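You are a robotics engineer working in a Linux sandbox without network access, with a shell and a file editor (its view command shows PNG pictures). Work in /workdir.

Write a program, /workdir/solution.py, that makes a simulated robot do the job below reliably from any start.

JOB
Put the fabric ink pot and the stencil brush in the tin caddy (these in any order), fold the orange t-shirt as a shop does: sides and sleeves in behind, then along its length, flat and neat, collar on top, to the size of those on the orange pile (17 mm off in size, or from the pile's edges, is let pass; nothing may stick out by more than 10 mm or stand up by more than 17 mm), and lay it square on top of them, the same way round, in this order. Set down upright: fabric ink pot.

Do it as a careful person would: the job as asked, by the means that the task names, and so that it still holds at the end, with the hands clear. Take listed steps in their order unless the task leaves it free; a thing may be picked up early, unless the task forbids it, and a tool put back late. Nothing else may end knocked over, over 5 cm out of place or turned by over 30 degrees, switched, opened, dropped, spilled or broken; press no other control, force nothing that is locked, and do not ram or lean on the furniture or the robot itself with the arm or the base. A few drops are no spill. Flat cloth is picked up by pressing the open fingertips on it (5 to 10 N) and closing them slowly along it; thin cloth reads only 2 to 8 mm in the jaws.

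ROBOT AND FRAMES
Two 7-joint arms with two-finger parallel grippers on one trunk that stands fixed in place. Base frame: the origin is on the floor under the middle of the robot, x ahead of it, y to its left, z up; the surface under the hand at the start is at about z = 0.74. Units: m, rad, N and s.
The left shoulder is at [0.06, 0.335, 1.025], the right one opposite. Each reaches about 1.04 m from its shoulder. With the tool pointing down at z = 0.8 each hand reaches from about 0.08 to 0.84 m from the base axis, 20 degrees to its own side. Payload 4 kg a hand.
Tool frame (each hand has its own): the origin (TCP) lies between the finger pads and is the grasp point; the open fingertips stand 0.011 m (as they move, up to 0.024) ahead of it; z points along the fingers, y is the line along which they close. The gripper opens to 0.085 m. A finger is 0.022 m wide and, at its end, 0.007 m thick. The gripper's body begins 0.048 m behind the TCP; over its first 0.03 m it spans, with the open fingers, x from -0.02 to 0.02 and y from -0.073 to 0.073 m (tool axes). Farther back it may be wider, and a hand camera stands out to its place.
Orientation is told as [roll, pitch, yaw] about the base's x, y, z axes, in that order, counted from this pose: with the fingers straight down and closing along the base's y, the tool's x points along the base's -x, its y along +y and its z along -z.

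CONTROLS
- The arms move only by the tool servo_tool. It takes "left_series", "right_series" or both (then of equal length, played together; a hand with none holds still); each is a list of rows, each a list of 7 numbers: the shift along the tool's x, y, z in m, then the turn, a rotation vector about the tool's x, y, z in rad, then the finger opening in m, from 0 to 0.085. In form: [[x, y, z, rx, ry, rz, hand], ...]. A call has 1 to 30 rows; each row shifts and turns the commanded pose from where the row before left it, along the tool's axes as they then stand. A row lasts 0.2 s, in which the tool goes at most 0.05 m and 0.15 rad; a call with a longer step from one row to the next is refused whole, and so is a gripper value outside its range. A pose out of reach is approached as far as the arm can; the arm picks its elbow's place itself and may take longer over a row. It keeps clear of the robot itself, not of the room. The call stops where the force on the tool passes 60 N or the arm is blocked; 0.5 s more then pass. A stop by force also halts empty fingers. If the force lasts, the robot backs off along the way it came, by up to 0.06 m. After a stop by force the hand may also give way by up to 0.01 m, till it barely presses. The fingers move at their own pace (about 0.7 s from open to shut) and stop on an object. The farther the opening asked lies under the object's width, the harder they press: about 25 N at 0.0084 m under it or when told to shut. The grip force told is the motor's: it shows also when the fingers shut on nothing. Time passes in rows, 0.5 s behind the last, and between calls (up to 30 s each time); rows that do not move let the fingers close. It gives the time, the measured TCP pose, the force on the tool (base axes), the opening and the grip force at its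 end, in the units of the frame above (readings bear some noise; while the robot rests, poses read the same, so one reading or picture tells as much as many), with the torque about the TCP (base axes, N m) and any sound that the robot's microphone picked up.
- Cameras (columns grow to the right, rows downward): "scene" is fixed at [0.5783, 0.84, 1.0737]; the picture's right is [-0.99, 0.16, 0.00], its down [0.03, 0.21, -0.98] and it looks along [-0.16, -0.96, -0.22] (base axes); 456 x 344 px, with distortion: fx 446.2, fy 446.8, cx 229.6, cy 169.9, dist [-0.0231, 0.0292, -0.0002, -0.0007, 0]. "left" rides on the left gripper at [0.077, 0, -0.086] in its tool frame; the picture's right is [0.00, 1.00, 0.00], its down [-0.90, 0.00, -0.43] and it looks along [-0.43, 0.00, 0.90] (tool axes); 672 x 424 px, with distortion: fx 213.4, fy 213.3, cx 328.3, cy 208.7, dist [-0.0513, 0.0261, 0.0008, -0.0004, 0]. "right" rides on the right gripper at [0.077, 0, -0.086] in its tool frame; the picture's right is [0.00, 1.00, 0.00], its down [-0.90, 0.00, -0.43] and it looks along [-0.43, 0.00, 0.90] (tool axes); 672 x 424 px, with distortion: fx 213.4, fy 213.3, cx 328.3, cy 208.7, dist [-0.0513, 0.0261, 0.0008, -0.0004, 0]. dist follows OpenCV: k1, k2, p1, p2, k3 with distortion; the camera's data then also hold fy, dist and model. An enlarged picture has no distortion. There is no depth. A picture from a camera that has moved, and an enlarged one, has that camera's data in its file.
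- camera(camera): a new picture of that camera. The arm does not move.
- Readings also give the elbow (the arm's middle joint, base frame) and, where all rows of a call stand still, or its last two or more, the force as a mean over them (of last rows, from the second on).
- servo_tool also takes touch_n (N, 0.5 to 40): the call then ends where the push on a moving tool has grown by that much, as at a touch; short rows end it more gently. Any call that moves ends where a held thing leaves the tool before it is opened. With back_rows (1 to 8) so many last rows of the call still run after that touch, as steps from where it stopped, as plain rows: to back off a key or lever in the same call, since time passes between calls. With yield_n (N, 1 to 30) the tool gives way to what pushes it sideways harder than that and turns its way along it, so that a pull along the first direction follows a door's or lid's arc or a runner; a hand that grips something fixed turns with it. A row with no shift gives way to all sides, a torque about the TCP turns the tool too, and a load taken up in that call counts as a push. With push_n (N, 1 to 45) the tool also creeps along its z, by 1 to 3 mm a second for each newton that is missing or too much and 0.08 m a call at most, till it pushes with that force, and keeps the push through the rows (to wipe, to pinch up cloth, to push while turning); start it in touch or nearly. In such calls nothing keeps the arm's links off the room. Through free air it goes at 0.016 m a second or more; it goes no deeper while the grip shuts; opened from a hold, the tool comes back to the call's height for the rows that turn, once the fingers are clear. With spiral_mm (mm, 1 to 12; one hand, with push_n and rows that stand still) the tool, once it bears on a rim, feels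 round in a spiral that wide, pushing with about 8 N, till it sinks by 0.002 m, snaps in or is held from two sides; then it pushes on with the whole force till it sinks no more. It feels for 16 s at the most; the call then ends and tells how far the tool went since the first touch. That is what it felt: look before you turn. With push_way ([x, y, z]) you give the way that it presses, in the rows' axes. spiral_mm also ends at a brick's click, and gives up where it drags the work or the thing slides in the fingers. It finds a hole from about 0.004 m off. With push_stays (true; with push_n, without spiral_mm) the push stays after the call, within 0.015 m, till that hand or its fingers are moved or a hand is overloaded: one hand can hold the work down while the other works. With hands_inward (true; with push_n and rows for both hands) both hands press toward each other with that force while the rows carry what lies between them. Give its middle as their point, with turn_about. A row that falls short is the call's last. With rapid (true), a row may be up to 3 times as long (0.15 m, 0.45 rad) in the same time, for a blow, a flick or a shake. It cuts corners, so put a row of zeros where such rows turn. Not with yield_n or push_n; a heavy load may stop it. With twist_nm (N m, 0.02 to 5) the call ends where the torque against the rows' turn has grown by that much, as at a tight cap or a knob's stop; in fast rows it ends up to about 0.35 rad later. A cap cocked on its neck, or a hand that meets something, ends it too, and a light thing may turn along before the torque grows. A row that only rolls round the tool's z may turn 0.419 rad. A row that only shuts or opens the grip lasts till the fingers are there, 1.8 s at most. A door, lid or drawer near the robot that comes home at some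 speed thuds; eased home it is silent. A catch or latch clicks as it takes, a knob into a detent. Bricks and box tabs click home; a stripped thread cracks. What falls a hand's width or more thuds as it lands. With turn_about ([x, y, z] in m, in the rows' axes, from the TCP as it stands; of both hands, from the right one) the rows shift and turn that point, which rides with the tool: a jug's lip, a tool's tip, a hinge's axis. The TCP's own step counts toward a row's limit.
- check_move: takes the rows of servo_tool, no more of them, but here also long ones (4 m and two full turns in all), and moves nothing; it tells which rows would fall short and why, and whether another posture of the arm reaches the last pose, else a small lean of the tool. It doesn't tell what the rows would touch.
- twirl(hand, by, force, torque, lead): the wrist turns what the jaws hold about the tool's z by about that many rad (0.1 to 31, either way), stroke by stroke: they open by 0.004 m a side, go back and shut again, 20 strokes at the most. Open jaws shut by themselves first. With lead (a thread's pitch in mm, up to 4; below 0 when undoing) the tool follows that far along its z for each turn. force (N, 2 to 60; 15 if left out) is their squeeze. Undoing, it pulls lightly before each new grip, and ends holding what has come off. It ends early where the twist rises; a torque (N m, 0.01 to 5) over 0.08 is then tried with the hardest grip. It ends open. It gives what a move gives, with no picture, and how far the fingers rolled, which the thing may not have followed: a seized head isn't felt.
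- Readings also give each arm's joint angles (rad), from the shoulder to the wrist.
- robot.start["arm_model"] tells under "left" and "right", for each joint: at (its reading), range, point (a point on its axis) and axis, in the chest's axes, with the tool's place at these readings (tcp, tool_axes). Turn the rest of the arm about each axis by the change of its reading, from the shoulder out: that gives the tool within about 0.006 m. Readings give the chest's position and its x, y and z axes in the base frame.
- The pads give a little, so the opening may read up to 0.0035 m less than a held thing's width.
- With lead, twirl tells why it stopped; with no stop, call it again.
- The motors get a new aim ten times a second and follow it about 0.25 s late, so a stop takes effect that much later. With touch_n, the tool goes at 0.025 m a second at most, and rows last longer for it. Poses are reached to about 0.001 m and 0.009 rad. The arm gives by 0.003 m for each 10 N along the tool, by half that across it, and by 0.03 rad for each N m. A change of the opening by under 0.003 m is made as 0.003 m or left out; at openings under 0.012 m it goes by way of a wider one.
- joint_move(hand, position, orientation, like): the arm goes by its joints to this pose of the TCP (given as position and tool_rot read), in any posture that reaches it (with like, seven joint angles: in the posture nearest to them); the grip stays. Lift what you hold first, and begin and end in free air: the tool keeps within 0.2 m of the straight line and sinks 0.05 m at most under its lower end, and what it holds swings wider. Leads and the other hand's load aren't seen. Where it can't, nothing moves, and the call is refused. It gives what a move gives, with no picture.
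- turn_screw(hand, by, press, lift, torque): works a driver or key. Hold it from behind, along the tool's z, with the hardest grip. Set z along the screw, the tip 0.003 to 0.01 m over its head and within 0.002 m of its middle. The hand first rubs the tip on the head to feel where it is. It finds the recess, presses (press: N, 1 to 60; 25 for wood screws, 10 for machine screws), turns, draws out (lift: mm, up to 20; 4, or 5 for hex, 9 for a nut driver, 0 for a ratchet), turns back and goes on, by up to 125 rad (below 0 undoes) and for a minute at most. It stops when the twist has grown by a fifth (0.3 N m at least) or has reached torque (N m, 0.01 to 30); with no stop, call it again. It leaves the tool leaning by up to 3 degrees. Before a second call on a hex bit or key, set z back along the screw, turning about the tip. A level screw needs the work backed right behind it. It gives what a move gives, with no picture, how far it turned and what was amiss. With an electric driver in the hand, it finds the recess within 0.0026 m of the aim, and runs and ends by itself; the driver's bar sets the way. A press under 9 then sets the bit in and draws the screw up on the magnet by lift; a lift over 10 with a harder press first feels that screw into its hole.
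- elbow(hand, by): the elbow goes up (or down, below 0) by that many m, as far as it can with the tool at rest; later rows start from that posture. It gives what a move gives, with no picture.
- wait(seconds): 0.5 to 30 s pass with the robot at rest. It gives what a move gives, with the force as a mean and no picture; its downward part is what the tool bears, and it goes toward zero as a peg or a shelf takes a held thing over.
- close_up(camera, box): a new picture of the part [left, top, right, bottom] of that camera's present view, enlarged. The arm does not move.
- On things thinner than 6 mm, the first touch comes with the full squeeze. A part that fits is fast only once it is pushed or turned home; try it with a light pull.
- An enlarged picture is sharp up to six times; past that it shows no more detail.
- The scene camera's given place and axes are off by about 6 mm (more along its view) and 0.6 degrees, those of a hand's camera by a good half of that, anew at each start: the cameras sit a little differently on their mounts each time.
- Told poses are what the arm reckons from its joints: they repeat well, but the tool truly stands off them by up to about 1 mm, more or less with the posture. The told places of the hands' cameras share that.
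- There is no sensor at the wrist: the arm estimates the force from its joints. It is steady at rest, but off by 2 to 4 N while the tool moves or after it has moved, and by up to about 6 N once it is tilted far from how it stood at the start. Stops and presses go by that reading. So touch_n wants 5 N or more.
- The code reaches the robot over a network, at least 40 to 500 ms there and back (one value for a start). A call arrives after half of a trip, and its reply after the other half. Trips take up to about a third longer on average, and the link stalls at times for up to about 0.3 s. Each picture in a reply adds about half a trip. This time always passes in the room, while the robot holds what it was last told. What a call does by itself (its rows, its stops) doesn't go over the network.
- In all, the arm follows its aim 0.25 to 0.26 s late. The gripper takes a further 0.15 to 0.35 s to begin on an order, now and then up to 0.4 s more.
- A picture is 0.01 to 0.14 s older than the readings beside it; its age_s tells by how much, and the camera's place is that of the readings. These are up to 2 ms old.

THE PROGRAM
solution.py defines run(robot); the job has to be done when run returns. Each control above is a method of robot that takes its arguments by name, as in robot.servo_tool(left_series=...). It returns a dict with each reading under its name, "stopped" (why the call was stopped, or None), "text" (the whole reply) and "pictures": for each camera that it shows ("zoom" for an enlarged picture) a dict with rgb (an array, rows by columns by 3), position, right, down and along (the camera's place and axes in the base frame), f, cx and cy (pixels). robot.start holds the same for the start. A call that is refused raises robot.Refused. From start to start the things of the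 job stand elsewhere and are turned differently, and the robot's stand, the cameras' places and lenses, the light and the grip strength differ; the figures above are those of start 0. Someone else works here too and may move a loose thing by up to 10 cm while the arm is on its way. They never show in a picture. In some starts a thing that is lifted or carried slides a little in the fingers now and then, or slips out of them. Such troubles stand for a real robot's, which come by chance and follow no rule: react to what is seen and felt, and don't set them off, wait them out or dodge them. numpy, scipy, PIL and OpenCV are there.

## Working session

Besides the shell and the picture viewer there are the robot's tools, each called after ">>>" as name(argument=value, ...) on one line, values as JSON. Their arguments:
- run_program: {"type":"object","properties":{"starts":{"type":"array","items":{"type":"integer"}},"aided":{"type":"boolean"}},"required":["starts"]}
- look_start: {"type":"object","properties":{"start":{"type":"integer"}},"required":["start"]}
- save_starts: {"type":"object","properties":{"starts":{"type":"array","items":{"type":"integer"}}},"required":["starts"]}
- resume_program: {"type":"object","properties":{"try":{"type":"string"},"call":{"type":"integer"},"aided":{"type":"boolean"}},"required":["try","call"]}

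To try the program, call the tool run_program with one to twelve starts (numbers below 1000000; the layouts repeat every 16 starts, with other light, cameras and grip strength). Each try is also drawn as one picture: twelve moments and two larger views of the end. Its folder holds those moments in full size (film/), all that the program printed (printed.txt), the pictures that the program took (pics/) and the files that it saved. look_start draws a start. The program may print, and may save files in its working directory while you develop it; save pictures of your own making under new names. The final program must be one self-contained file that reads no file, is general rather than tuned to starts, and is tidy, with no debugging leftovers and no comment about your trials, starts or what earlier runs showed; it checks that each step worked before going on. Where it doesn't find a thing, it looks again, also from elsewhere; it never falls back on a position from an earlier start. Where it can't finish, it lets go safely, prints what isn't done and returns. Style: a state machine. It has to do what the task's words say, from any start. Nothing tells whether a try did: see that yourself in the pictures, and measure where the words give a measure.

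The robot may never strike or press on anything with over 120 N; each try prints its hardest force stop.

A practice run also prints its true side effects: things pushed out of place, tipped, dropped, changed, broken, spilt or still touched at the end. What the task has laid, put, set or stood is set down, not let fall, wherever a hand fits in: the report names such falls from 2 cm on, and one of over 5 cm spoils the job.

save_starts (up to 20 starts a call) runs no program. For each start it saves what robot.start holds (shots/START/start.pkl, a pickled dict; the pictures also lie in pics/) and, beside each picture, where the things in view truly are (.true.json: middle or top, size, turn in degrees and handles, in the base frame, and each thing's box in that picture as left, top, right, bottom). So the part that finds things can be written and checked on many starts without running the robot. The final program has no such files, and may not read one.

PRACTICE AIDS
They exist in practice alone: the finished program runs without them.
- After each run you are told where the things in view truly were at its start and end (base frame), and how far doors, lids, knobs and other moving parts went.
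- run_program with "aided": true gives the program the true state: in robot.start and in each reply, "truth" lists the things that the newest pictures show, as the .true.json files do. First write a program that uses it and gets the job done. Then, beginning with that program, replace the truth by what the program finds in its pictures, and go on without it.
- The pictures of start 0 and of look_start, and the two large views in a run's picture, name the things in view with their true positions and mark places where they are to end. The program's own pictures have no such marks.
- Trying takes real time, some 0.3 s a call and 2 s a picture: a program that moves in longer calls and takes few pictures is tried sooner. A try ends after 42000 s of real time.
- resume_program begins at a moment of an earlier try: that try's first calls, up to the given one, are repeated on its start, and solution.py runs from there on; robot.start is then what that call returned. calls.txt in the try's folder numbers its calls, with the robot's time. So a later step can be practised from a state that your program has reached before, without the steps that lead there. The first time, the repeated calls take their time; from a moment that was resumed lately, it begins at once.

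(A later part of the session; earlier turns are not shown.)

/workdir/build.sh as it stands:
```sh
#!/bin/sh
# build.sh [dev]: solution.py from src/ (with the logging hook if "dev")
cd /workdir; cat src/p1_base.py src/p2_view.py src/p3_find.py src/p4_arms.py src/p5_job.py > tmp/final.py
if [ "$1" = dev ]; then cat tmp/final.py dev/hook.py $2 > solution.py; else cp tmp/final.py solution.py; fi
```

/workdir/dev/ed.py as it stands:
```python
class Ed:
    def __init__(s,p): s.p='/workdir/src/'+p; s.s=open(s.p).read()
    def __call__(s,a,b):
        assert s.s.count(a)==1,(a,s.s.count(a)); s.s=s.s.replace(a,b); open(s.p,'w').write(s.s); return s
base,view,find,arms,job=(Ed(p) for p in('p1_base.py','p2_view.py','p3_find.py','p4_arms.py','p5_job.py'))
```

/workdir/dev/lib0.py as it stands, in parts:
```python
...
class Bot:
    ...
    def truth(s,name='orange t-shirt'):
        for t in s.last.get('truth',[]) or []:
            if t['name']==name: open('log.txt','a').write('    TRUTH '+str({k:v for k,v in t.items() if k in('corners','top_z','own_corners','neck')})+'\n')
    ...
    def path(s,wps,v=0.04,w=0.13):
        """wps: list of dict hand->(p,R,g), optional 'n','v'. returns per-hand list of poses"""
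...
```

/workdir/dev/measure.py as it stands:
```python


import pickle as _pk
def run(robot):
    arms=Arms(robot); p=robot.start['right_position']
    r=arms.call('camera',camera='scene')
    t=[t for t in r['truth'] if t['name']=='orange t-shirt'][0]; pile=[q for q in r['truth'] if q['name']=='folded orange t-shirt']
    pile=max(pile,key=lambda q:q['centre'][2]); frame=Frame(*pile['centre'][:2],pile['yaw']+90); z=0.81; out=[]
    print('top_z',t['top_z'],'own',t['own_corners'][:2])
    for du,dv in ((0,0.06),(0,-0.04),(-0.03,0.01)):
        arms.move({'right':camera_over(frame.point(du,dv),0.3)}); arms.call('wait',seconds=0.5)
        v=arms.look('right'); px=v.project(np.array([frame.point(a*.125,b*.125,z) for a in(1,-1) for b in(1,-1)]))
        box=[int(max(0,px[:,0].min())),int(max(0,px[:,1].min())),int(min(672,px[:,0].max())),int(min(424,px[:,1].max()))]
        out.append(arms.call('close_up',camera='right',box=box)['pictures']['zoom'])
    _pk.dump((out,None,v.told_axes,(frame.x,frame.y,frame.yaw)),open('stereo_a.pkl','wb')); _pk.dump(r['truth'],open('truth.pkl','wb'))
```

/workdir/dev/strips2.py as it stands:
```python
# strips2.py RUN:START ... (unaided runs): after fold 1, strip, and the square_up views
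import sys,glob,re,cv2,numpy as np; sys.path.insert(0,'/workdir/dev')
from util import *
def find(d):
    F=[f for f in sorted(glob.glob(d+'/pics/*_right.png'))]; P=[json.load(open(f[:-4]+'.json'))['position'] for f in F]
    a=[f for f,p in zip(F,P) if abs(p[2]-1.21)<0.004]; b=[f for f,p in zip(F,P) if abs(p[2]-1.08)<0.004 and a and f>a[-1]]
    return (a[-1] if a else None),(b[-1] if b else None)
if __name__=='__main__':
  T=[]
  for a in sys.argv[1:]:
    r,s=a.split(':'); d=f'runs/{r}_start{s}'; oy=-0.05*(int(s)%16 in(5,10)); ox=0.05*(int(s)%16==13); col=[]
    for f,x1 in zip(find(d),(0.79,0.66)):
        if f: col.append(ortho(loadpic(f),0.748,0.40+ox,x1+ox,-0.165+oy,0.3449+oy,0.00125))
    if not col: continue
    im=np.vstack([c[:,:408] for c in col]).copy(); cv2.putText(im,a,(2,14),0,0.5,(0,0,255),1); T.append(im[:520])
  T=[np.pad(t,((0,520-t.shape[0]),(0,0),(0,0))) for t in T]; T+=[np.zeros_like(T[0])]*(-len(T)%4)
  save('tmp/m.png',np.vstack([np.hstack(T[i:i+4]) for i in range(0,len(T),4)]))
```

```bash
cd /workdir && python3 - <<'E'
import sys; sys.path.insert(0,'dev')
from ed import *
job("FIRST_FOLD = (0.006, -0.015) ","FIRST_FOLD = (0.004, -0.015) ")
job("STRIP = (0.01, -0.028)   ","STRIP = (0.005, -0.028)  ")
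job("0.001, turn=1.8)","0.001, turn=2.0)")
E
./build.sh && python3 -c "import ast;ast.parse(open('solution.py').read())" && diff tmp/solution_047.py solution.py; cp -r src tmp/src_066; cp solution.py tmp/solution_066.py
```

```text
705,706c705,706
< FIRST_FOLD = (0.003, -0.015)     # beyond half the pile's width, at the hem and at the collar
< STRIP = (0.001, -0.028)          # the same for the whole width: the shoulders roll out while it hangs
---
> FIRST_FOLD = (0.004, -0.015)     # beyond half the pile's width, at the hem and at the collar
> STRIP = (0.005, -0.028)          # the same for the whole width: the shoulders roll out while it hangs
710a711
> PILE_SHOWS = 0.005               # beside a narrow shirt, and looks like part of it
1129c1130
<         self.target = pile.moved(0.0185 - self.pile.length / 2, 0.0065, turn=0.5)
---
>         self.target = pile.moved(0.0185 - self.pile.length / 2, 0.001, turn=2.0)
1159d1159
<         self.to_do.remove("fold the t-shirt")
1167,1169c1167,1171
<         beyond = max(self.pile.distance(point) for point in convex(outline))
<         wider = np.ptp(self.pile.frame.local(outline)[:, 1]) - self.pile.width
<         if max(beyond, wider) > LET_PASS + PILE_RIM:
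---
>         wider = np.ptp(self.pile.frame.local(outline)[:, 1]) - self.pile.width - PILE_RIM
>         if not PILE_SHOWS - LET_PASS < wider < LET_PASS:
>             raise Trouble("the t-shirt is not folded to the pile's width")
>         self.to_do.remove("fold the t-shirt")
>         if max(self.pile.distance(point) for point in convex(outline)) > LET_PASS + PILE_RIM:
```

>>> run_program(starts=[748,749,750,751,752,753,754,755,756,757,758,759])

```text
start 748: the program ran to its end; ended at 320 s after 118 calls; force stops 0; side effects: none; picture: runs/066_start748/film.png
truly, at the start (base frame, m): fabric ink pot middle [0.56, -0.203, 0.766], turned -90.0 degrees; tin caddy top [0.735, -0.365, 0.743], turned -90.0 degrees; stencil brush middle [0.536, 0.324, 0.752], turned -72.0 degrees; orange t-shirt middle [0.646, -0.005, 0.742], its own corners (two of the hem, then the upper outer ends) [[0.415, 0.162, 0.742], [0.415, -0.171, 0.742], [0.761, -0.257, 0.743], [0.761, 0.247, 0.743]], the middle of its top edge [0.849, -0.005, 0.742], 100% lying open; folded orange t-shirt middle [0.536, -0.36, 0.771], turned -89.0 degrees; folded orange t-shirt middle [0.535, -0.368, 0.75], turned -91.0 degrees; tin caddy middle [0.735, -0.365, 0.755], turned -90.0 degrees; checked napkin middle [0.607, 0.469, 0.76], its own corners [[0.706, 0.527, 0.741], [0.652, 0.406, 0.741], [0.652, 0.416, 0.756], [0.493, 0.545, 0.741]], 28% lying open
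truly, at the end (base frame, m): fabric ink pot middle [0.754, -0.402, 0.77], turned 173.0 degrees; tin caddy top [0.735, -0.365, 0.743], turned -90.0 degrees; stencil brush middle [0.736, -0.331, 0.756], turned 129.0 degrees; orange t-shirt middle [0.524, -0.36, 0.796], its own corners (two of the hem, then the upper outer ends) [[0.585, -0.338, 0.794], [0.6, -0.385, 0.794], [0.59, -0.302, 0.803], [0.577, -0.422, 0.792]], the middle of its top edge [0.642, -0.353, 0.783], 27% lying open; folded orange t-shirt middle [0.536, -0.36, 0.771], turned -89.0 degrees; folded orange t-shirt middle [0.535, -0.368, 0.75], turned -91.0 degrees; tin caddy middle [0.735, -0.365, 0.755], turned -90.0 degrees
The job is done.

start 749: the program ran to its end; ended at 305 s after 112 calls; force stops 0; side effects: none; picture: runs/066_start749/film.png
truly, at the start (base frame, m): fabric ink pot middle [0.578, -0.208, 0.766], turned -85.0 degrees; tin caddy top [0.785, -0.365, 0.743], turned -90.0 degrees; stencil brush middle [0.535, 0.265, 0.752], turned -17.0 degrees; orange t-shirt middle [0.696, -0.005, 0.742], its own corners (two of the hem, then the upper outer ends) [[0.465, 0.161, 0.742], [0.465, -0.172, 0.742], [0.811, -0.258, 0.743], [0.811, 0.247, 0.743]], the middle of its top edge [0.899, -0.005, 0.742], 100% lying open; folded orange t-shirt middle [0.586, -0.36, 0.771], turned -89.0 degrees; folded orange t-shirt middle [0.585, -0.368, 0.75], turned -91.0 degrees; tin caddy middle [0.785, -0.365, 0.755], turned -90.0 degrees
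truly, at the end (base frame, m): fabric ink pot middle [0.805, -0.403, 0.77], turned -179.0 degrees; tin caddy top [0.785, -0.365, 0.743], turned -90.0 degrees; stencil brush middle [0.784, -0.333, 0.756], turned -52.0 degrees; orange t-shirt middle [0.572, -0.357, 0.796], its own corners (two of the hem, then the upper outer ends) [[0.624, -0.306, 0.794], [0.665, -0.401, 0.789], [0.636, -0.314, 0.797], [0.62, -0.368, 0.788]], the middle of its top edge [0.688, -0.35, 0.783], 29% lying open; folded orange t-shirt middle [0.586, -0.36, 0.771], turned -89.0 degrees; folded orange t-shirt middle [0.585, -0.369, 0.75], turned -91.0 degrees; tin caddy middle [0.785, -0.365, 0.755], turned -90.0 degrees
The job is done.

start 750: the program ran to its end; ended at 278 s after 112 calls; force stops 0; side effects: none; picture: runs/066_start750/film.png
truly, at the start (base frame, m): fabric ink pot middle [0.481, -0.212, 0.766], turned -94.0 degrees; tin caddy top [0.735, -0.365, 0.743], turned -90.0 degrees; stencil brush middle [0.523, 0.214, 0.752], turned 153.0 degrees; orange t-shirt middle [0.646, -0.005, 0.742], its own corners (two of the hem, then the upper outer ends) [[0.415, 0.161, 0.742], [0.415, -0.172, 0.742], [0.761, -0.258, 0.743], [0.761, 0.247, 0.743]], the middle of its top edge [0.849, -0.005, 0.742], 100% lying open; folded orange t-shirt middle [0.536, -0.36, 0.771], turned -89.0 degrees; folded orange t-shirt middle [0.535, -0.368, 0.75], turned -91.0 degrees; tin caddy middle [0.735, -0.365, 0.755], turned -90.0 degrees; checked napkin middle [0.607, 0.469, 0.76], its own corners [[0.706, 0.527, 0.741], [0.653, 0.406, 0.741], [0.652, 0.416, 0.756], [0.493, 0.545, 0.741]], 28% lying open
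truly, at the end (base frame, m): fabric ink pot middle [0.761, -0.403, 0.77], turned 177.0 degrees; tin caddy top [0.735, -0.365, 0.743], turned -90.0 degrees; stencil brush middle [0.736, -0.332, 0.756], turned 128.0 degrees; orange t-shirt middle [0.526, -0.363, 0.796], its own corners (two of the hem, then the upper outer ends) [[0.591, -0.337, 0.793], [0.608, -0.414, 0.789], [0.597, -0.321, 0.801], [0.572, -0.421, 0.8]], the middle of its top edge [0.642, -0.363, 0.783], 28% lying open; folded orange t-shirt middle [0.536, -0.36, 0.771], turned -89.0 degrees; folded orange t-shirt middle [0.535, -0.368, 0.75], turned -91.0 degrees; tin caddy middle [0.735, -0.365, 0.755], turned -90.0 degrees
The job is done.

start 751: the program ran to its end; ended at 283 s after 112 calls; force stops 0; side effects: none; picture: runs/066_start751/film.png
truly, at the start (base frame, m): fabric ink pot middle [0.513, -0.206, 0.766], turned -102.0 degrees; tin caddy top [0.735, -0.365, 0.743], turned -90.0 degrees; stencil brush middle [0.615, 0.241, 0.752], turned -26.0 degrees; orange t-shirt middle [0.646, -0.005, 0.742], its own corners (two of the hem, then the upper outer ends) [[0.415, 0.161, 0.742], [0.415, -0.172, 0.742], [0.761, -0.258, 0.743], [0.761, 0.247, 0.743]], the middle of its top edge [0.849, -0.005, 0.742], 100% lying open; folded orange t-shirt middle [0.536, -0.36, 0.771], turned -89.0 degrees; folded orange t-shirt middle [0.535, -0.368, 0.75], turned -91.0 degrees; tin caddy middle [0.735, -0.365, 0.755], turned -90.0 degrees; checked napkin middle [0.607, 0.469, 0.76], its own corners [[0.706, 0.527, 0.741], [0.653, 0.406, 0.741], [0.652, 0.416, 0.756], [0.493, 0.545, 0.741]], 28% lying open
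truly, at the end (base frame, m): fabric ink pot middle [0.756, -0.403, 0.77], turned 163.0 degrees; tin caddy top [0.735, -0.365, 0.743], turned -90.0 degrees; stencil brush middle [0.736, -0.331, 0.756], turned 128.0 degrees; orange t-shirt middle [0.525, -0.358, 0.795], its own corners (two of the hem, then the upper outer ends) [[0.615, -0.31, 0.786], [0.613, -0.41, 0.786], [0.589, -0.316, 0.807], [0.569, -0.399, 0.79]], the middle of its top edge [0.643, -0.352, 0.783], 28% lying open; folded orange t-shirt middle [0.536, -0.36, 0.771], turned -89.0 degrees; folded orange t-shirt middle [0.535, -0.368, 0.75], turned -91.0 degrees; tin caddy middle [0.735, -0.365, 0.755], turned -90.0 degrees; checked napkin middle [0.607, 0.469, 0.76], its own corners [[0.706, 0.527, 0.741], [0.653, 0.406, 0.741], [0.652, 0.416, 0.756], [0.493, 0.545, 0.741]], 28% lying open
The job is done.

start 752: the program ran to its end; ended at 294 s after 98 calls; force stops 0; side effects: none; picture: runs/066_start752/film.png
truly, at the start (base frame, m): fabric ink pot middle [0.51, -0.214, 0.766], turned -98.0 degrees; tin caddy top [0.735, -0.365, 0.743], turned -90.0 degrees; stencil brush middle [0.545, 0.254, 0.787], turned -113.0 degrees; orange t-shirt middle [0.646, -0.005, 0.742], its own corners (two of the hem, then the upper outer ends) [[0.415, 0.162, 0.742], [0.415, -0.171, 0.742], [0.761, -0.257, 0.743], [0.761, 0.247, 0.743]], the middle of its top edge [0.849, -0.005, 0.742], 100% lying open; folded orange t-shirt middle [0.536, -0.36, 0.771], turned -89.0 degrees; folded orange t-shirt middle [0.535, -0.368, 0.75], turned -91.0 degrees; tin caddy middle [0.735, -0.365, 0.755], turned -90.0 degrees; checked napkin middle [0.607, 0.469, 0.76], its own corners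 [[0.706, 0.527, 0.741], [0.652, 0.406, 0.741], [0.652, 0.416, 0.756], [0.493, 0.545, 0.741]], 28% lying open
truly, at the end (base frame, m): fabric ink pot middle [0.754, -0.397, 0.77], turned 171.0 degrees; tin caddy top [0.735, -0.365, 0.743], turned -90.0 degrees; stencil brush middle [0.758, -0.328, 0.791], turned -164.0 degrees; orange t-shirt middle [0.521, -0.362, 0.796], its own corners (two of the hem, then the upper outer ends) [[0.614, -0.306, 0.794], [0.608, -0.416, 0.79], [0.598, -0.322, 0.801], [0.551, -0.407, 0.804]], the middle of its top edge [0.635, -0.352, 0.783], 27% lying open; folded orange t-shirt middle [0.536, -0.36, 0.771], turned -89.0 degrees; folded orange t-shirt middle [0.535, -0.368, 0.75], turned -91.0 degrees; tin caddy middle [0.735, -0.365, 0.755], turned -90.0 degrees; checked napkin middle [0.607, 0.469, 0.76], its own corners [[0.706, 0.527, 0.741], [0.652, 0.406, 0.741], [0.652, 0.416, 0.756], [0.493, 0.545, 0.741]], 28% lying open
The job is done.

start 753: the program ran to its end; ended at 316 s after 117 calls; force stops 0; side effects: none; picture: runs/066_start753/film.png
truly, at the start (base frame, m): fabric ink pot middle [0.573, -0.209, 0.766], turned -89.0 degrees; tin caddy top [0.735, -0.365, 0.743], turned -90.0 degrees; stencil brush middle [0.595, 0.273, 0.787], turned -57.0 degrees; orange t-shirt middle [0.646, -0.005, 0.742], its own corners (two of the hem, then the upper outer ends) [[0.415, 0.162, 0.742], [0.415, -0.171, 0.742], [0.761, -0.257, 0.743], [0.761, 0.247, 0.743]], the middle of its top edge [0.849, -0.005, 0.742], 100% lying open; folded orange t-shirt middle [0.536, -0.36, 0.771], turned -89.0 degrees; folded orange t-shirt middle [0.535, -0.368, 0.75], turned -91.0 degrees; tin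 caddy middle [0.735, -0.365, 0.755], turned -90.0 degrees
truly, at the end (base frame, m): fabric ink pot middle [0.753, -0.398, 0.77], turned 178.0 degrees; tin caddy top [0.735, -0.365, 0.743], turned -90.0 degrees; stencil brush middle [0.76, -0.325, 0.791], turned 140.0 degrees; orange t-shirt middle [0.528, -0.358, 0.797], its own corners (two of the hem, then the upper outer ends) [[0.605, -0.311, 0.787], [0.594, -0.389, 0.786], [0.591, -0.301, 0.803], [0.595, -0.404, 0.791]], the middle of its top edge [0.647, -0.354, 0.783], 28% lying open; folded orange t-shirt middle [0.536, -0.36, 0.771], turned -89.0 degrees; folded orange t-shirt middle [0.535, -0.368, 0.75], turned -91.0 degrees; tin caddy middle [0.735, -0.365, 0.755], turned -90.0 degrees
The job is done.

start 754: the program ran to its end; ended at 277 s after 95 calls; force stops 0; side effects: none; picture: runs/066_start754/film.png
truly, at the start (base frame, m): fabric ink pot middle [0.564, -0.206, 0.766], turned -87.0 degrees; tin caddy top [0.735, -0.365, 0.743], turned -90.0 degrees; stencil brush middle [0.5, 0.181, 0.787], turned -96.0 degrees; orange t-shirt middle [0.646, -0.005, 0.742], its own corners (two of the hem, then the upper outer ends) [[0.415, 0.162, 0.742], [0.415, -0.171, 0.742], [0.761, -0.257, 0.743], [0.761, 0.247, 0.743]], the middle of its top edge [0.849, -0.005, 0.742], 100% lying open; folded orange t-shirt middle [0.536, -0.36, 0.771], turned -89.0 degrees; folded orange t-shirt middle [0.535, -0.368, 0.75], turned -91.0 degrees; tin caddy middle [0.735, -0.365, 0.755], turned -90.0 degrees
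truly, at the end (base frame, m): fabric ink pot middle [0.751, -0.398, 0.77], turned -178.0 degrees; tin caddy top [0.735, -0.365, 0.743], turned -90.0 degrees; stencil brush middle [0.759, -0.327, 0.791], turned -145.0 degrees; orange t-shirt middle [0.528, -0.352, 0.799], its own corners (two of the hem, then the upper outer ends) [[0.599, -0.327, 0.784], [0.596, -0.4, 0.783], [0.611, -0.333, 0.79], [0.603, -0.388, 0.783]], the middle of its top edge [0.648, -0.327, 0.783], 28% lying open; folded orange t-shirt middle [0.537, -0.361, 0.771], turned -90.0 degrees; folded orange t-shirt middle [0.535, -0.368, 0.75], turned -91.0 degrees; tin caddy middle [0.735, -0.365, 0.755], turned -90.0 degrees
The job is done.

start 755: the program ran to its end; ended at 309 s after 118 calls; force stops 0; side effects: none; picture: runs/066_start755/film.png
truly, at the start (base frame, m): fabric ink pot middle [0.559, -0.208, 0.766], turned -77.0 degrees; tin caddy top [0.735, -0.365, 0.743], turned -90.0 degrees; stencil brush middle [0.562, 0.296, 0.752], turned 133.0 degrees; orange t-shirt middle [0.646, -0.005, 0.742], its own corners (two of the hem, then the upper outer ends) [[0.415, 0.162, 0.742], [0.415, -0.171, 0.742], [0.761, -0.257, 0.743], [0.761, 0.247, 0.743]], the middle of its top edge [0.849, -0.005, 0.742], 100% lying open; folded orange t-shirt middle [0.536, -0.36, 0.771], turned -89.0 degrees; folded orange t-shirt middle [0.535, -0.368, 0.75], turned -91.0 degrees; checked napkin middle [0.607, 0.469, 0.76], its own corners [[0.706, 0.527, 0.741], [0.652, 0.406, 0.741], [0.652, 0.416, 0.756], [0.493, 0.545, 0.741]], 28% lying open; tin caddy middle [0.735, -0.365, 0.755], turned -90.0 degrees
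truly, at the end (base frame, m): fabric ink pot middle [0.762, -0.403, 0.77], turned -168.0 degrees; tin caddy top [0.735, -0.365, 0.743], turned -90.0 degrees; stencil brush middle [0.735, -0.333, 0.756], turned -52.0 degrees; orange t-shirt middle [0.525, -0.364, 0.797], its own corners (two of the hem, then the upper outer ends) [[0.614, -0.329, 0.794], [0.606, -0.41, 0.792], [0.597, -0.319, 0.807], [0.577, -0.416, 0.795]], the middle of its top edge [0.638, -0.36, 0.783], 27% lying open; folded orange t-shirt middle [0.536, -0.36, 0.771], turned -89.0 degrees; folded orange t-shirt middle [0.535, -0.368, 0.75], turned -91.0 degrees; tin caddy middle [0.735, -0.365, 0.755], turned -90.0 degrees
The job is done.

start 756: the program ran to its end; ended at 245 s after 98 calls; force stops 0; side effects: none; picture: runs/066_start756/film.png
truly, at the start (base frame, m): fabric ink pot middle [0.506, -0.214, 0.766], turned -80.0 degrees; tin caddy top [0.735, -0.365, 0.743], turned -90.0 degrees; stencil brush middle [0.465, 0.197, 0.787], turned -119.0 degrees; orange t-shirt middle [0.646, -0.005, 0.742], its own corners (two of the hem, then the upper outer ends) [[0.415, 0.162, 0.742], [0.415, -0.171, 0.742], [0.761, -0.257, 0.743], [0.761, 0.247, 0.743]], the middle of its top edge [0.849, -0.005, 0.742], 100% lying open; folded orange t-shirt middle [0.536, -0.36, 0.771], turned -89.0 degrees; folded orange t-shirt middle [0.535, -0.368, 0.75], turned -91.0 degrees; tin caddy middle [0.735, -0.365, 0.755], turned -90.0 degrees
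truly, at the end (base frame, m): fabric ink pot middle [0.752, -0.396, 0.77], turned -172.0 degrees; tin caddy top [0.735, -0.365, 0.743], turned -90.0 degrees; stencil brush middle [0.759, -0.326, 0.791], turned -172.0 degrees; orange t-shirt middle [0.522, -0.364, 0.796], its own corners (two of the hem, then the upper outer ends) [[0.605, -0.324, 0.783], [0.602, -0.412, 0.788], [0.597, -0.322, 0.797], [0.577, -0.418, 0.801]], the middle of its top edge [0.637, -0.367, 0.783], 28% lying open; folded orange t-shirt middle [0.536, -0.36, 0.771], turned -89.0 degrees; folded orange t-shirt middle [0.535, -0.368, 0.75], turned -91.0 degrees; tin caddy middle [0.735, -0.365, 0.755], turned -90.0 degrees
The job is done.

start 757: the program ran to its end; ended at 245 s after 95 calls; force stops 0; side effects: none; picture: runs/066_start757/film.png
truly, at the start (base frame, m): fabric ink pot middle [0.499, -0.257, 0.766], turned -91.0 degrees; tin caddy top [0.735, -0.415, 0.743], turned -90.0 degrees; stencil brush middle [0.542, 0.18, 0.787], turned -120.0 degrees; orange t-shirt middle [0.646, -0.055, 0.742], its own corners (two of the hem, then the upper outer ends) [[0.415, 0.111, 0.742], [0.415, -0.222, 0.742], [0.761, -0.308, 0.743], [0.761, 0.197, 0.743]], the middle of its top edge [0.849, -0.055, 0.742], 100% lying open; folded orange t-shirt middle [0.536, -0.41, 0.771], turned -89.0 degrees; folded orange t-shirt middle [0.535, -0.418, 0.75], turned -91.0 degrees; checked napkin middle [0.607, 0.419, 0.76], its own corners [[0.706, 0.477, 0.741], [0.653, 0.356, 0.741], [0.652, 0.366, 0.756], [0.493, 0.495, 0.741]], 28% lying open; tin caddy middle [0.735, -0.415, 0.755], turned -90.0 degrees
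truly, at the end (base frame, m): fabric ink pot middle [0.755, -0.447, 0.77], turned 177.0 degrees; tin caddy top [0.735, -0.415, 0.743], turned -90.0 degrees; stencil brush middle [0.759, -0.379, 0.791], turned -167.0 degrees; orange t-shirt middle [0.53, -0.411, 0.798], its own corners (two of the hem, then the upper outer ends) [[0.616, -0.387, 0.79], [0.621, -0.478, 0.786], [0.583, -0.365, 0.801], [0.587, -0.43, 0.794]], the middle of its top edge [0.643, -0.415, 0.783], 26% lying open; folded orange t-shirt middle [0.537, -0.411, 0.771], turned -90.0 degrees; folded orange t-shirt middle [0.535, -0.419, 0.75], turned -91.0 degrees; tin caddy middle [0.735, -0.415, 0.755], turned -90.0 degrees; checked napkin middle [0.607, 0.419, 0.76], its own corners [[0.706, 0.477, 0.741], [0.653, 0.356, 0.741], [0.652, 0.366, 0.756], [0.493, 0.495, 0.741]], 28% lying open
The job is done.

start 758: the program ran to its end; ended at 314 s after 114 calls; force stops 0; side effects: none; picture: runs/066_start758/film.png
truly, at the start (base frame, m): fabric ink pot middle [0.48, -0.205, 0.766], turned -82.0 degrees; tin caddy top [0.735, -0.365, 0.743], turned -90.0 degrees; stencil brush middle [0.587, 0.258, 0.787], turned -116.0 degrees; orange t-shirt middle [0.646, -0.005, 0.742], its own corners (two of the hem, then the upper outer ends) [[0.415, 0.162, 0.742], [0.415, -0.171, 0.742], [0.761, -0.257, 0.743], [0.761, 0.247, 0.743]], the middle of its top edge [0.849, -0.005, 0.742], 100% lying open; folded orange t-shirt middle [0.536, -0.36, 0.771], turned -89.0 degrees; folded orange t-shirt middle [0.535, -0.368, 0.75], turned -91.0 degrees; tin caddy middle [0.735, -0.365, 0.755], turned -90.0 degrees
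truly, at the end (base frame, m): fabric ink pot middle [0.754, -0.396, 0.77], turned -173.0 degrees; tin caddy top [0.735, -0.365, 0.743], turned -90.0 degrees; stencil brush middle [0.758, -0.327, 0.791], turned 81.0 degrees; orange t-shirt middle [0.522, -0.361, 0.797], its own corners (two of the hem, then the upper outer ends) [[0.605, -0.329, 0.785], [0.596, -0.395, 0.785], [0.587, -0.313, 0.801], [0.569, -0.412, 0.797]], the middle of its top edge [0.639, -0.351, 0.783], 28% lying open; folded orange t-shirt middle [0.536, -0.36, 0.771], turned -89.0 degrees; folded orange t-shirt middle [0.535, -0.368, 0.75], turned -91.0 degrees; tin caddy middle [0.735, -0.365, 0.755], turned -90.0 degrees
The job is done.

start 759: the program ran to its end; ended at 256 s after 98 calls; force stops 0; side effects: none; picture: runs/066_start759/film.png
truly, at the start (base frame, m): fabric ink pot middle [0.48, -0.207, 0.766], turned -101.0 degrees; tin caddy top [0.735, -0.365, 0.743], turned -90.0 degrees; stencil brush middle [0.573, 0.186, 0.787], turned -126.0 degrees; orange t-shirt middle [0.646, -0.005, 0.742], its own corners (two of the hem, then the upper outer ends) [[0.415, 0.162, 0.742], [0.415, -0.171, 0.742], [0.761, -0.257, 0.743], [0.761, 0.247, 0.743]], the middle of its top edge [0.849, -0.005, 0.742], 100% lying open; folded orange t-shirt middle [0.536, -0.36, 0.771], turned -89.0 degrees; folded orange t-shirt middle [0.535, -0.368, 0.75], turned -91.0 degrees; tin caddy middle [0.735, -0.365, 0.755], turned -90.0 degrees
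truly, at the end (base frame, m): fabric ink pot middle [0.751, -0.398, 0.77], turned 167.0 degrees; tin caddy top [0.735, -0.365, 0.743], turned -90.0 degrees; stencil brush middle [0.758, -0.326, 0.791], turned -171.0 degrees; orange t-shirt middle [0.525, -0.359, 0.797], its own corners (two of the hem, then the upper outer ends) [[0.623, -0.298, 0.788], [0.591, -0.406, 0.788], [0.59, -0.314, 0.803], [0.565, -0.414, 0.8]], the middle of its top edge [0.643, -0.355, 0.783], 28% lying open; folded orange t-shirt middle [0.537, -0.361, 0.771], turned -90.0 degrees; folded orange t-shirt middle [0.535, -0.368, 0.75], turned -91.0 degrees; tin caddy middle [0.735, -0.365, 0.755], turned -90.0 degrees; checked napkin middle [0.607, 0.469, 0.76], its own corners [[0.706, 0.527, 0.741], [0.652, 0.406, 0.741], [0.652, 0.416, 0.756], [0.493, 0.545, 0.741]], 28% lying open
The job is done.
```

```bash
cd /workdir; cmp solution.py tmp/solution_066.py && echo same; python3 dev/judge.py 066 2>/dev/null | cut -c1-122; cp tmp/m.png tmp/m066.png; python3 dev/taper.py 066 2>/dev/null
```

```text
same
066_start748       outline L  -3 R  -4 far  +5 near  -1 size 182x233 | The job is done.
066_start749       outline L +11 R  +2 far  +1 near  +0 size 202x231 | box L  +8 R  +6 far  +6 near +10 size 202x245 | The
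066_start750       outline L  -3 R  +9 far  +3 near  -2 size 195x230 | The job is done.
066_start751       outline L  +5 R  +2 far  +5 near  -2 size 196x232 | box L  +8 R  +6 far  +9 near  +4 size 204x242 | The
066_start752       outline L  -7 R  +5 far  -1 near  +5 size 187x232 | box L  -4 R +10 far  +8 near  +9 size 195x247 | The
066_start753       outline L  +2 R  -5 far  +7 near  -8 size 186x229 | The job is done.
066_start754       outline L +10 R  -3 far  +8 near  +0 size 195x237 | box L +19 R  +1 far +13 near +10 size 209x252 | The
066_start755       outline L  -3 R  +8 far  +1 near  -3 size 193x228 | box L  -2 R +10 far  +5 near  +4 size 197x238 | The
066_start756       outline L  -6 R  +9 far  -3 near  +2 size 192x228 | box L  -2 R +14 far  +2 near  +9 size 201x240 | The
066_start757       outline L  -8 R  +1 far  +8 near  -6 size 181x231 | box L  -7 R  +5 far +12 near  -2 size 187x238 | The
066_start758       outline L  +2 R  -1 far  +1 near  +2 size 190x232 | box L  +7 R  +3 far  +4 near  +9 size 199x243 | The
066_start759       outline L  +1 R  +1 far  +2 near  -1 size 191x230 | box L  +4 R  +6 far  +7 near  +4 size 199x240 | The
066 12  nearL nearR nearW  medL  medR  medW  maxL  minR  boxW  prot
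  mean  [ 65.7 -81.8 147.5  87.  -91.1 178.1  94.2 -96.2 190.5   8. ]
  sd    [30.3  2.2 30.2  3.5  3.6  4.2  6.2  4.7  5.9  3. ]
  prot  [ 8 15  9  7  4  7 13  6  6  5  7  5] medW [168 183 179 183 179 175 178 180 179 172 178 180]
```

View /workdir/tmp/m066.png

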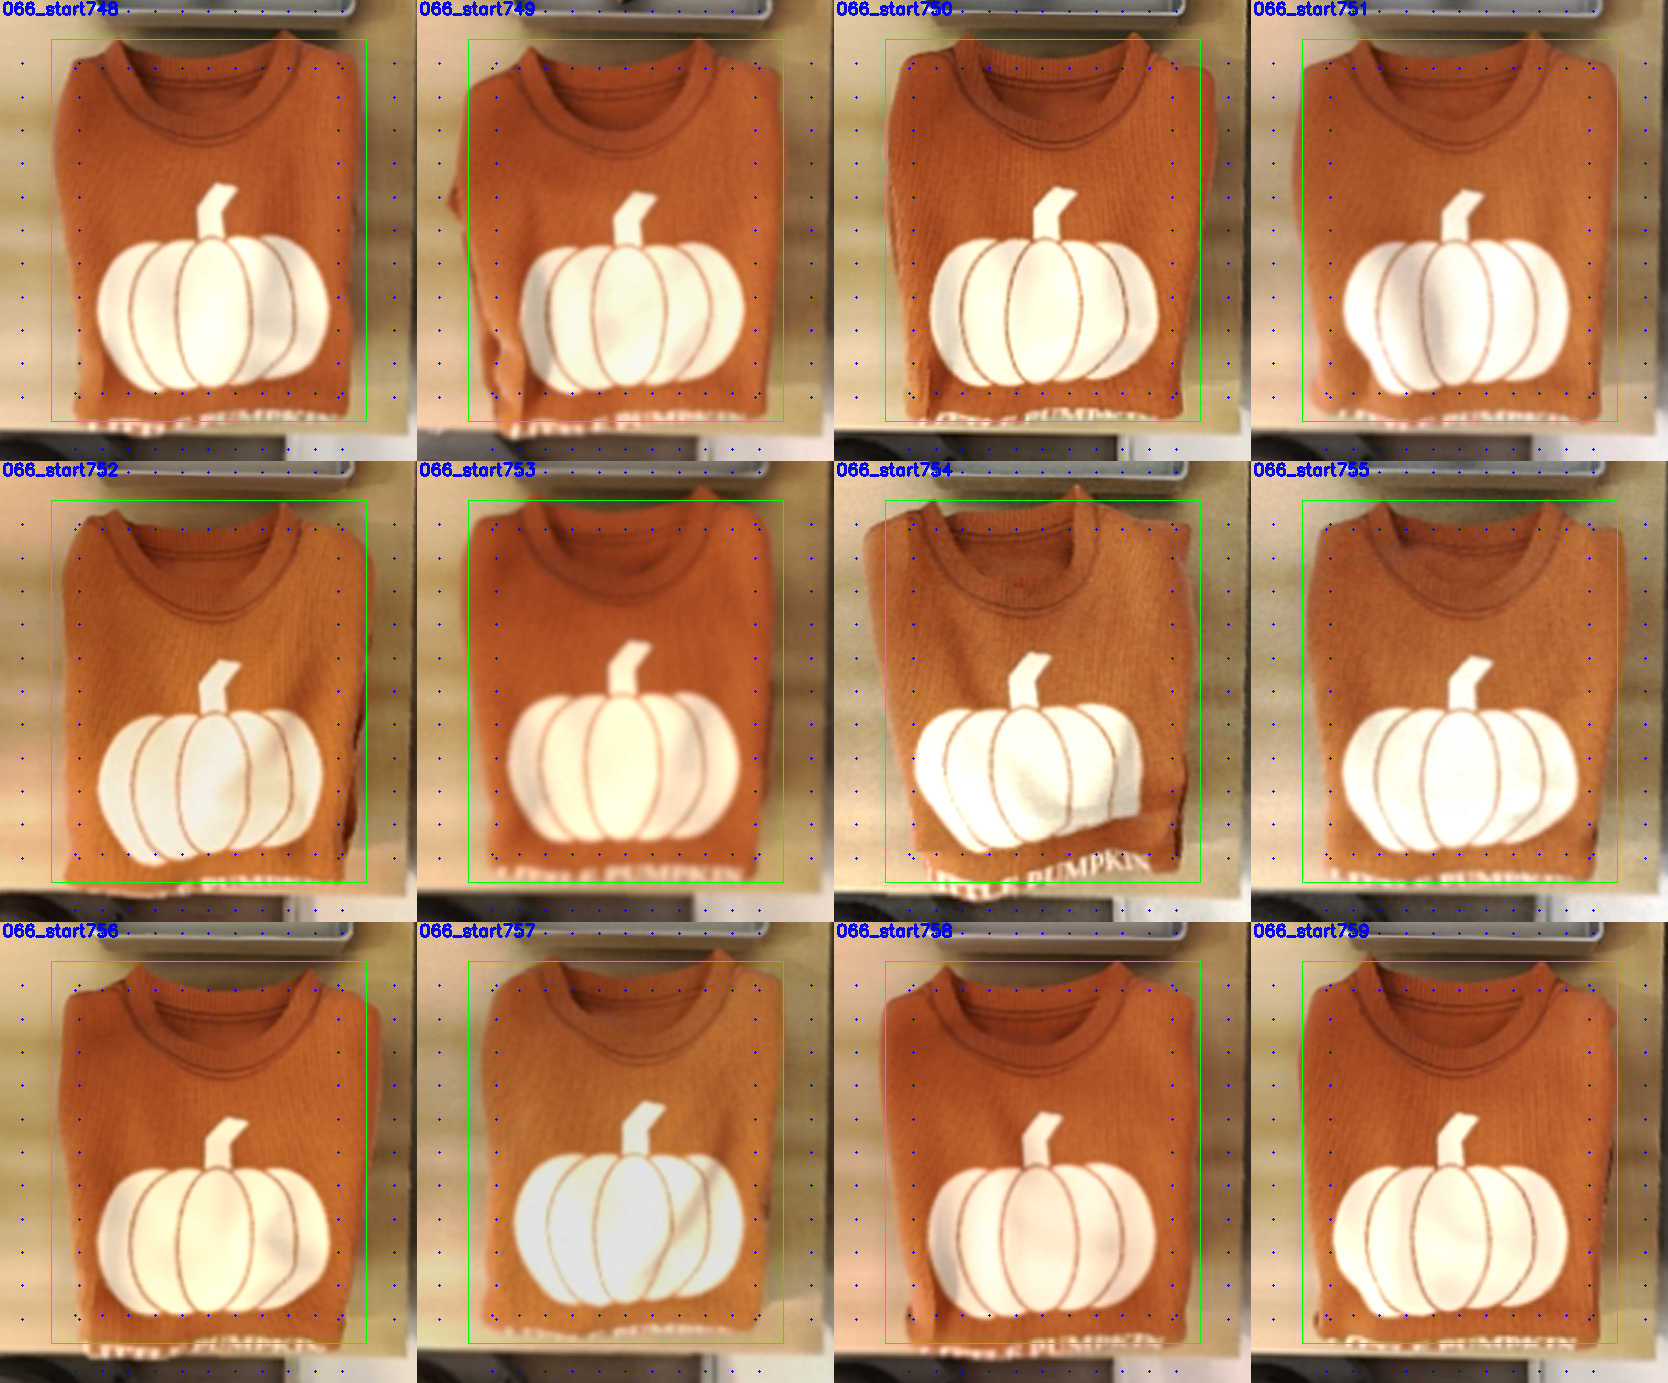

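```bash
cd /workdir; python3 dev/strips2.py 066:754 066:749 066:757 066:759 2>/dev/null; for s in $(seq 748 759); do echo -n "$s:$(tail -n 1 runs/066_start$s/calls.txt | cut -d' ' -f1) "; done; cat tmp/final.py dev/measure.py > solution.py; tail -n 22 runs/066_start754/calls.txt | cut -c1-150
```

```text
748:118 749:112 750:112 751:112 752:98 753:117 754:95 755:118 756:98 757:95 758:114 759:98 74 203.4 s servo_tool
75 209.6 s servo_tool
76 213.8 s servo_tool
77 217.0 s joint_move
78 218.9 s servo_tool
79 219.1 s camera
80 222.8 s servo_tool
81 223.1 s camera
82 227.0 s servo_tool
83 233.8 s joint_move
84 235.3 s joint_move
85 238.7 s servo_tool
86 240.6 s servo_tool
87 250.4 s servo_tool
88 256.6 s servo_tool
89 262.9 s servo_tool
90 266.5 s servo_tool
91 267.7 s servo_tool
92 269.3 s servo_tool
93 272.5 s servo_tool
94 276.3 s servo_tool
95 276.5 s camera
```

View /workdir/tmp/m.png

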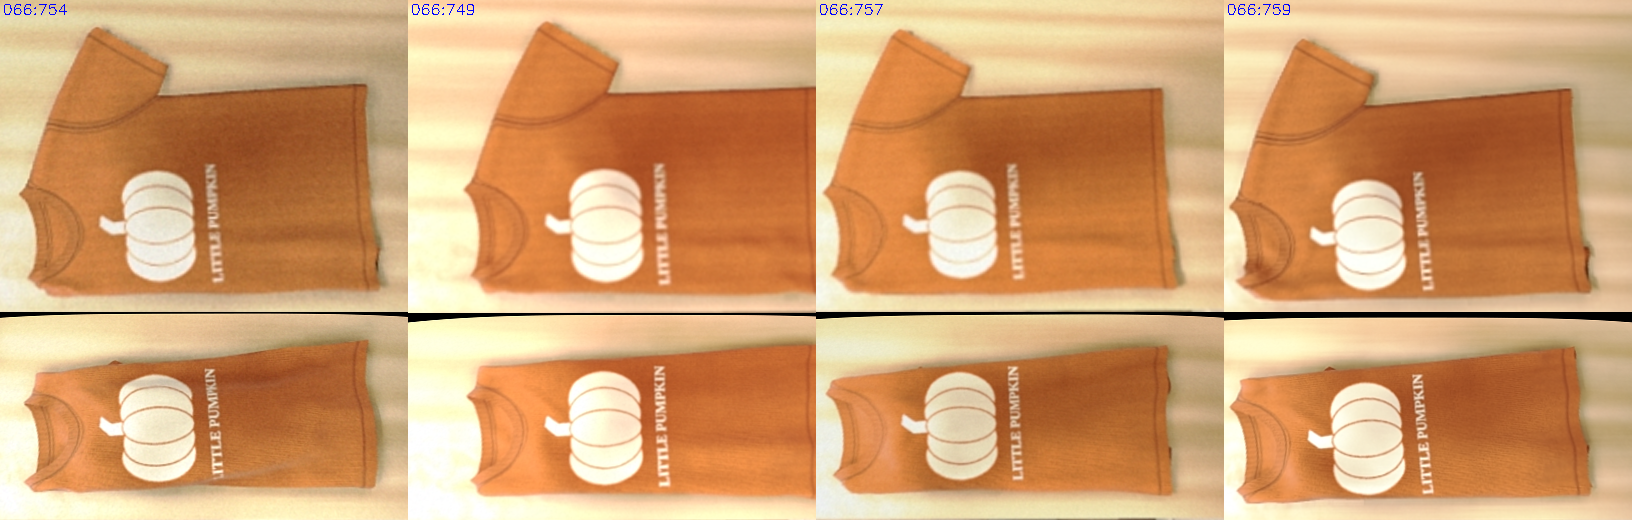

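>>> resume_program(try="066_start754", call=95, aided=true)

```text
start 754: the program ran to its end; ended at 289 s after 13 calls; force stops 0; side effects: none; picture: runs/067_start754/film.png
truly, at the start (base frame, m): fabric ink pot middle [0.564, -0.206, 0.766], turned -87.0 degrees; tin caddy top [0.735, -0.365, 0.743], turned -90.0 degrees; stencil brush middle [0.5, 0.181, 0.787], turned -96.0 degrees; orange t-shirt middle [0.646, -0.005, 0.742], its own corners (two of the hem, then the upper outer ends) [[0.415, 0.162, 0.742], [0.415, -0.171, 0.742], [0.761, -0.257, 0.743], [0.761, 0.247, 0.743]], the middle of its top edge [0.849, -0.005, 0.742], 100% lying open; folded orange t-shirt middle [0.536, -0.36, 0.771], turned -89.0 degrees; folded orange t-shirt middle [0.535, -0.368, 0.75], turned -91.0 degrees; tin caddy middle [0.735, -0.365, 0.755], turned -90.0 degrees
truly, at the end (base frame, m): fabric ink pot middle [0.751, -0.398, 0.77], turned -178.0 degrees; tin caddy top [0.735, -0.365, 0.743], turned -90.0 degrees; stencil brush middle [0.759, -0.327, 0.791], turned -145.0 degrees; orange t-shirt middle [0.528, -0.352, 0.799], its own corners (two of the hem, then the upper outer ends) [[0.599, -0.327, 0.784], [0.596, -0.4, 0.783], [0.611, -0.333, 0.79], [0.603, -0.388, 0.783]], the middle of its top edge [0.648, -0.327, 0.783], 28% lying open; folded orange t-shirt middle [0.537, -0.361, 0.771], turned -90.0 degrees; folded orange t-shirt middle [0.535, -0.368, 0.75], turned -91.0 degrees; tin caddy middle [0.735, -0.365, 0.755], turned -90.0 degrees
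top_z 0.823 own [[0.599, -0.327, 0.784], [0.596, -0.4, 0.783]]
```

>>> resume_program(try="066_start757", call=95, aided=true)

```text
start 757: the program ran to its end; ended at 254 s after 13 calls; force stops 0; side effects: none; picture: runs/068_start757/film.png
truly, at the start (base frame, m): fabric ink pot middle [0.499, -0.257, 0.766], turned -91.0 degrees; tin caddy top [0.735, -0.415, 0.743], turned -90.0 degrees; stencil brush middle [0.542, 0.18, 0.787], turned -120.0 degrees; orange t-shirt middle [0.646, -0.055, 0.742], its own corners (two of the hem, then the upper outer ends) [[0.415, 0.111, 0.742], [0.415, -0.222, 0.742], [0.761, -0.308, 0.743], [0.761, 0.197, 0.743]], the middle of its top edge [0.849, -0.055, 0.742], 100% lying open; folded orange t-shirt middle [0.536, -0.41, 0.771], turned -89.0 degrees; folded orange t-shirt middle [0.535, -0.418, 0.75], turned -91.0 degrees; checked napkin middle [0.607, 0.419, 0.76], its own corners [[0.706, 0.477, 0.741], [0.653, 0.356, 0.741], [0.652, 0.366, 0.756], [0.493, 0.495, 0.741]], 28% lying open; tin caddy middle [0.735, -0.415, 0.755], turned -90.0 degrees
truly, at the end (base frame, m): fabric ink pot middle [0.755, -0.447, 0.77], turned 177.0 degrees; tin caddy top [0.735, -0.415, 0.743], turned -90.0 degrees; stencil brush middle [0.759, -0.379, 0.791], turned -167.0 degrees; orange t-shirt middle [0.53, -0.411, 0.798], its own corners (two of the hem, then the upper outer ends) [[0.616, -0.387, 0.79], [0.621, -0.478, 0.786], [0.583, -0.365, 0.801], [0.587, -0.43, 0.794]], the middle of its top edge [0.643, -0.415, 0.783], 26% lying open; folded orange t-shirt middle [0.537, -0.411, 0.771], turned -90.0 degrees; folded orange t-shirt middle [0.535, -0.419, 0.75], turned -91.0 degrees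; tin caddy middle [0.735, -0.415, 0.755], turned -90.0 degrees; checked napkin middle [0.607, 0.419, 0.76], its own corners [[0.706, 0.477, 0.741], [0.653, 0.356, 0.741], [0.652, 0.366, 0.756], [0.493, 0.495, 0.741]], 28% lying open
top_z 0.821 own [[0.616, -0.387, 0.79], [0.621, -0.478, 0.786]]
```

>>> resume_program(try="066_start749", call=112, aided=true)

```text
start 749: the program ran to its end; ended at 318 s after 13 calls; force stops 0; side effects: none; picture: runs/069_start749/film.png
truly, at the start (base frame, m): fabric ink pot middle [0.578, -0.208, 0.766], turned -85.0 degrees; tin caddy top [0.785, -0.365, 0.743], turned -90.0 degrees; stencil brush middle [0.535, 0.265, 0.752], turned -17.0 degrees; orange t-shirt middle [0.696, -0.005, 0.742], its own corners (two of the hem, then the upper outer ends) [[0.465, 0.161, 0.742], [0.465, -0.172, 0.742], [0.811, -0.258, 0.743], [0.811, 0.247, 0.743]], the middle of its top edge [0.899, -0.005, 0.742], 100% lying open; folded orange t-shirt middle [0.586, -0.36, 0.771], turned -89.0 degrees; folded orange t-shirt middle [0.585, -0.368, 0.75], turned -91.0 degrees; tin caddy middle [0.785, -0.365, 0.755], turned -90.0 degrees
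truly, at the end (base frame, m): fabric ink pot middle [0.805, -0.403, 0.77], turned -179.0 degrees; tin caddy top [0.785, -0.365, 0.743], turned -90.0 degrees; stencil brush middle [0.784, -0.333, 0.756], turned -52.0 degrees; orange t-shirt middle [0.572, -0.357, 0.796], its own corners (two of the hem, then the upper outer ends) [[0.624, -0.306, 0.794], [0.665, -0.401, 0.789], [0.636, -0.314, 0.797], [0.62, -0.368, 0.788]], the middle of its top edge [0.688, -0.35, 0.783], 29% lying open; folded orange t-shirt middle [0.586, -0.36, 0.771], turned -89.0 degrees; folded orange t-shirt middle [0.585, -0.369, 0.75], turned -91.0 degrees; tin caddy middle [0.785, -0.365, 0.755], turned -90.0 degrees
top_z 0.822 own [[0.624, -0.306, 0.794], [0.665, -0.401, 0.789]]
```

>>> resume_program(try="066_start752", call=98, aided=true)

```text
start 752: the program ran to its end; ended at 307 s after 13 calls; force stops 0; side effects: none; picture: runs/070_start752/film.png
truly, at the start (base frame, m): fabric ink pot middle [0.51, -0.214, 0.766], turned -98.0 degrees; tin caddy top [0.735, -0.365, 0.743], turned -90.0 degrees; stencil brush middle [0.545, 0.254, 0.787], turned -113.0 degrees; orange t-shirt middle [0.646, -0.005, 0.742], its own corners (two of the hem, then the upper outer ends) [[0.415, 0.162, 0.742], [0.415, -0.171, 0.742], [0.761, -0.257, 0.743], [0.761, 0.247, 0.743]], the middle of its top edge [0.849, -0.005, 0.742], 100% lying open; folded orange t-shirt middle [0.536, -0.36, 0.771], turned -89.0 degrees; folded orange t-shirt middle [0.535, -0.368, 0.75], turned -91.0 degrees; tin caddy middle [0.735, -0.365, 0.755], turned -90.0 degrees; checked napkin middle [0.607, 0.469, 0.76], its own corners [[0.706, 0.527, 0.741], [0.652, 0.406, 0.741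], [0.652, 0.416, 0.756], [0.493, 0.545, 0.741]], 28% lying open
truly, at the end (base frame, m): fabric ink pot middle [0.754, -0.397, 0.77], turned 171.0 degrees; tin caddy top [0.735, -0.365, 0.743], turned -90.0 degrees; stencil brush middle [0.758, -0.328, 0.791], turned -164.0 degrees; orange t-shirt middle [0.521, -0.362, 0.796], its own corners (two of the hem, then the upper outer ends) [[0.614, -0.306, 0.794], [0.608, -0.416, 0.79], [0.598, -0.322, 0.801], [0.551, -0.407, 0.804]], the middle of its top edge [0.635, -0.352, 0.783], 27% lying open; folded orange t-shirt middle [0.536, -0.36, 0.771], turned -89.0 degrees; folded orange t-shirt middle [0.535, -0.368, 0.75], turned -91.0 degrees; tin caddy middle [0.735, -0.365, 0.755], turned -90.0 degrees; checked napkin middle [0.607, 0.469, 0.76], its own corners [[0.706, 0.527, 0.741], [0.652, 0.406, 0.741], [0.652, 0.416, 0.756], [0.493, 0.545, 0.741]], 28% lying open
top_z 0.815 own [[0.614, -0.306, 0.794], [0.608, -0.416, 0.79]]
```

```bash
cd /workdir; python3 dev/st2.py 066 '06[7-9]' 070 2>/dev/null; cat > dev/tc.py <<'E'
# tc.py GLOB...: true corners (u,v mm in the pile's frame) of measuring resumes
import pickle,glob,sys,numpy as np
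for d in sorted([x for g in sys.argv[1:] for x in glob.glob(f'runs/{g}_start*')],key=lambda s:s[-3:]):
    T=pickle.load(open(d+'/truth.pkl','rb')); t=[q for q in T if q['name']=='orange t-shirt'][0]
    p=max([q for q in T if q['name'].startswith('folded')],key=lambda q:q['centre'][2]); a=np.radians(p['yaw']+90)
    R=np.array([[np.cos(a),-np.sin(a)],[np.sin(a),np.cos(a)]]); c=(np.array(t['corners'])[:,:2]-p['centre'][:2])@R*1e3
    print(d[-3:],'top',t['top_z'],'corners u,v',np.round(c).astype(int).tolist(),'span v %.0f'%np.ptp(c[:,1]))
E
python3 dev/tc.py '06[7-9]' 070; python3 -c "
import cv2; im=cv2.imread('tmp/h.png'); cv2.imwrite('tmp/h.png',im[:,:960])"
```

```text
749 true top 40 stereo max 40 at u -1 v 64 median 25.0 p10/p90 [16. 36.]
752 true top 33 stereo max 45 at u 98 v -63 median 28.0 p10/p90 [22. 34.]
754 true top 41 stereo max 43 at u 1 v 5 median 34.0 p10/p90 [20. 40.]
757 true top 39 stereo max 43 at u -53 v -5 median 29.0 p10/p90 [20. 35.]
749 top 0.822 corners u,v [[98, -91], [84, 102], [-117, 78], [-105, -84]] span v 192
752 top 0.815 corners u,v [[89, -96], [103, 73], [-111, 85], [-109, -81]] span v 181
754 top 0.823 corners u,v [[101, -83], [90, 116], [-114, 64], [-105, -82]] span v 199
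757 top 0.821 corners u,v [[104, -93], [99, 78], [-105, 86], [-103, -80]] span v 179
```

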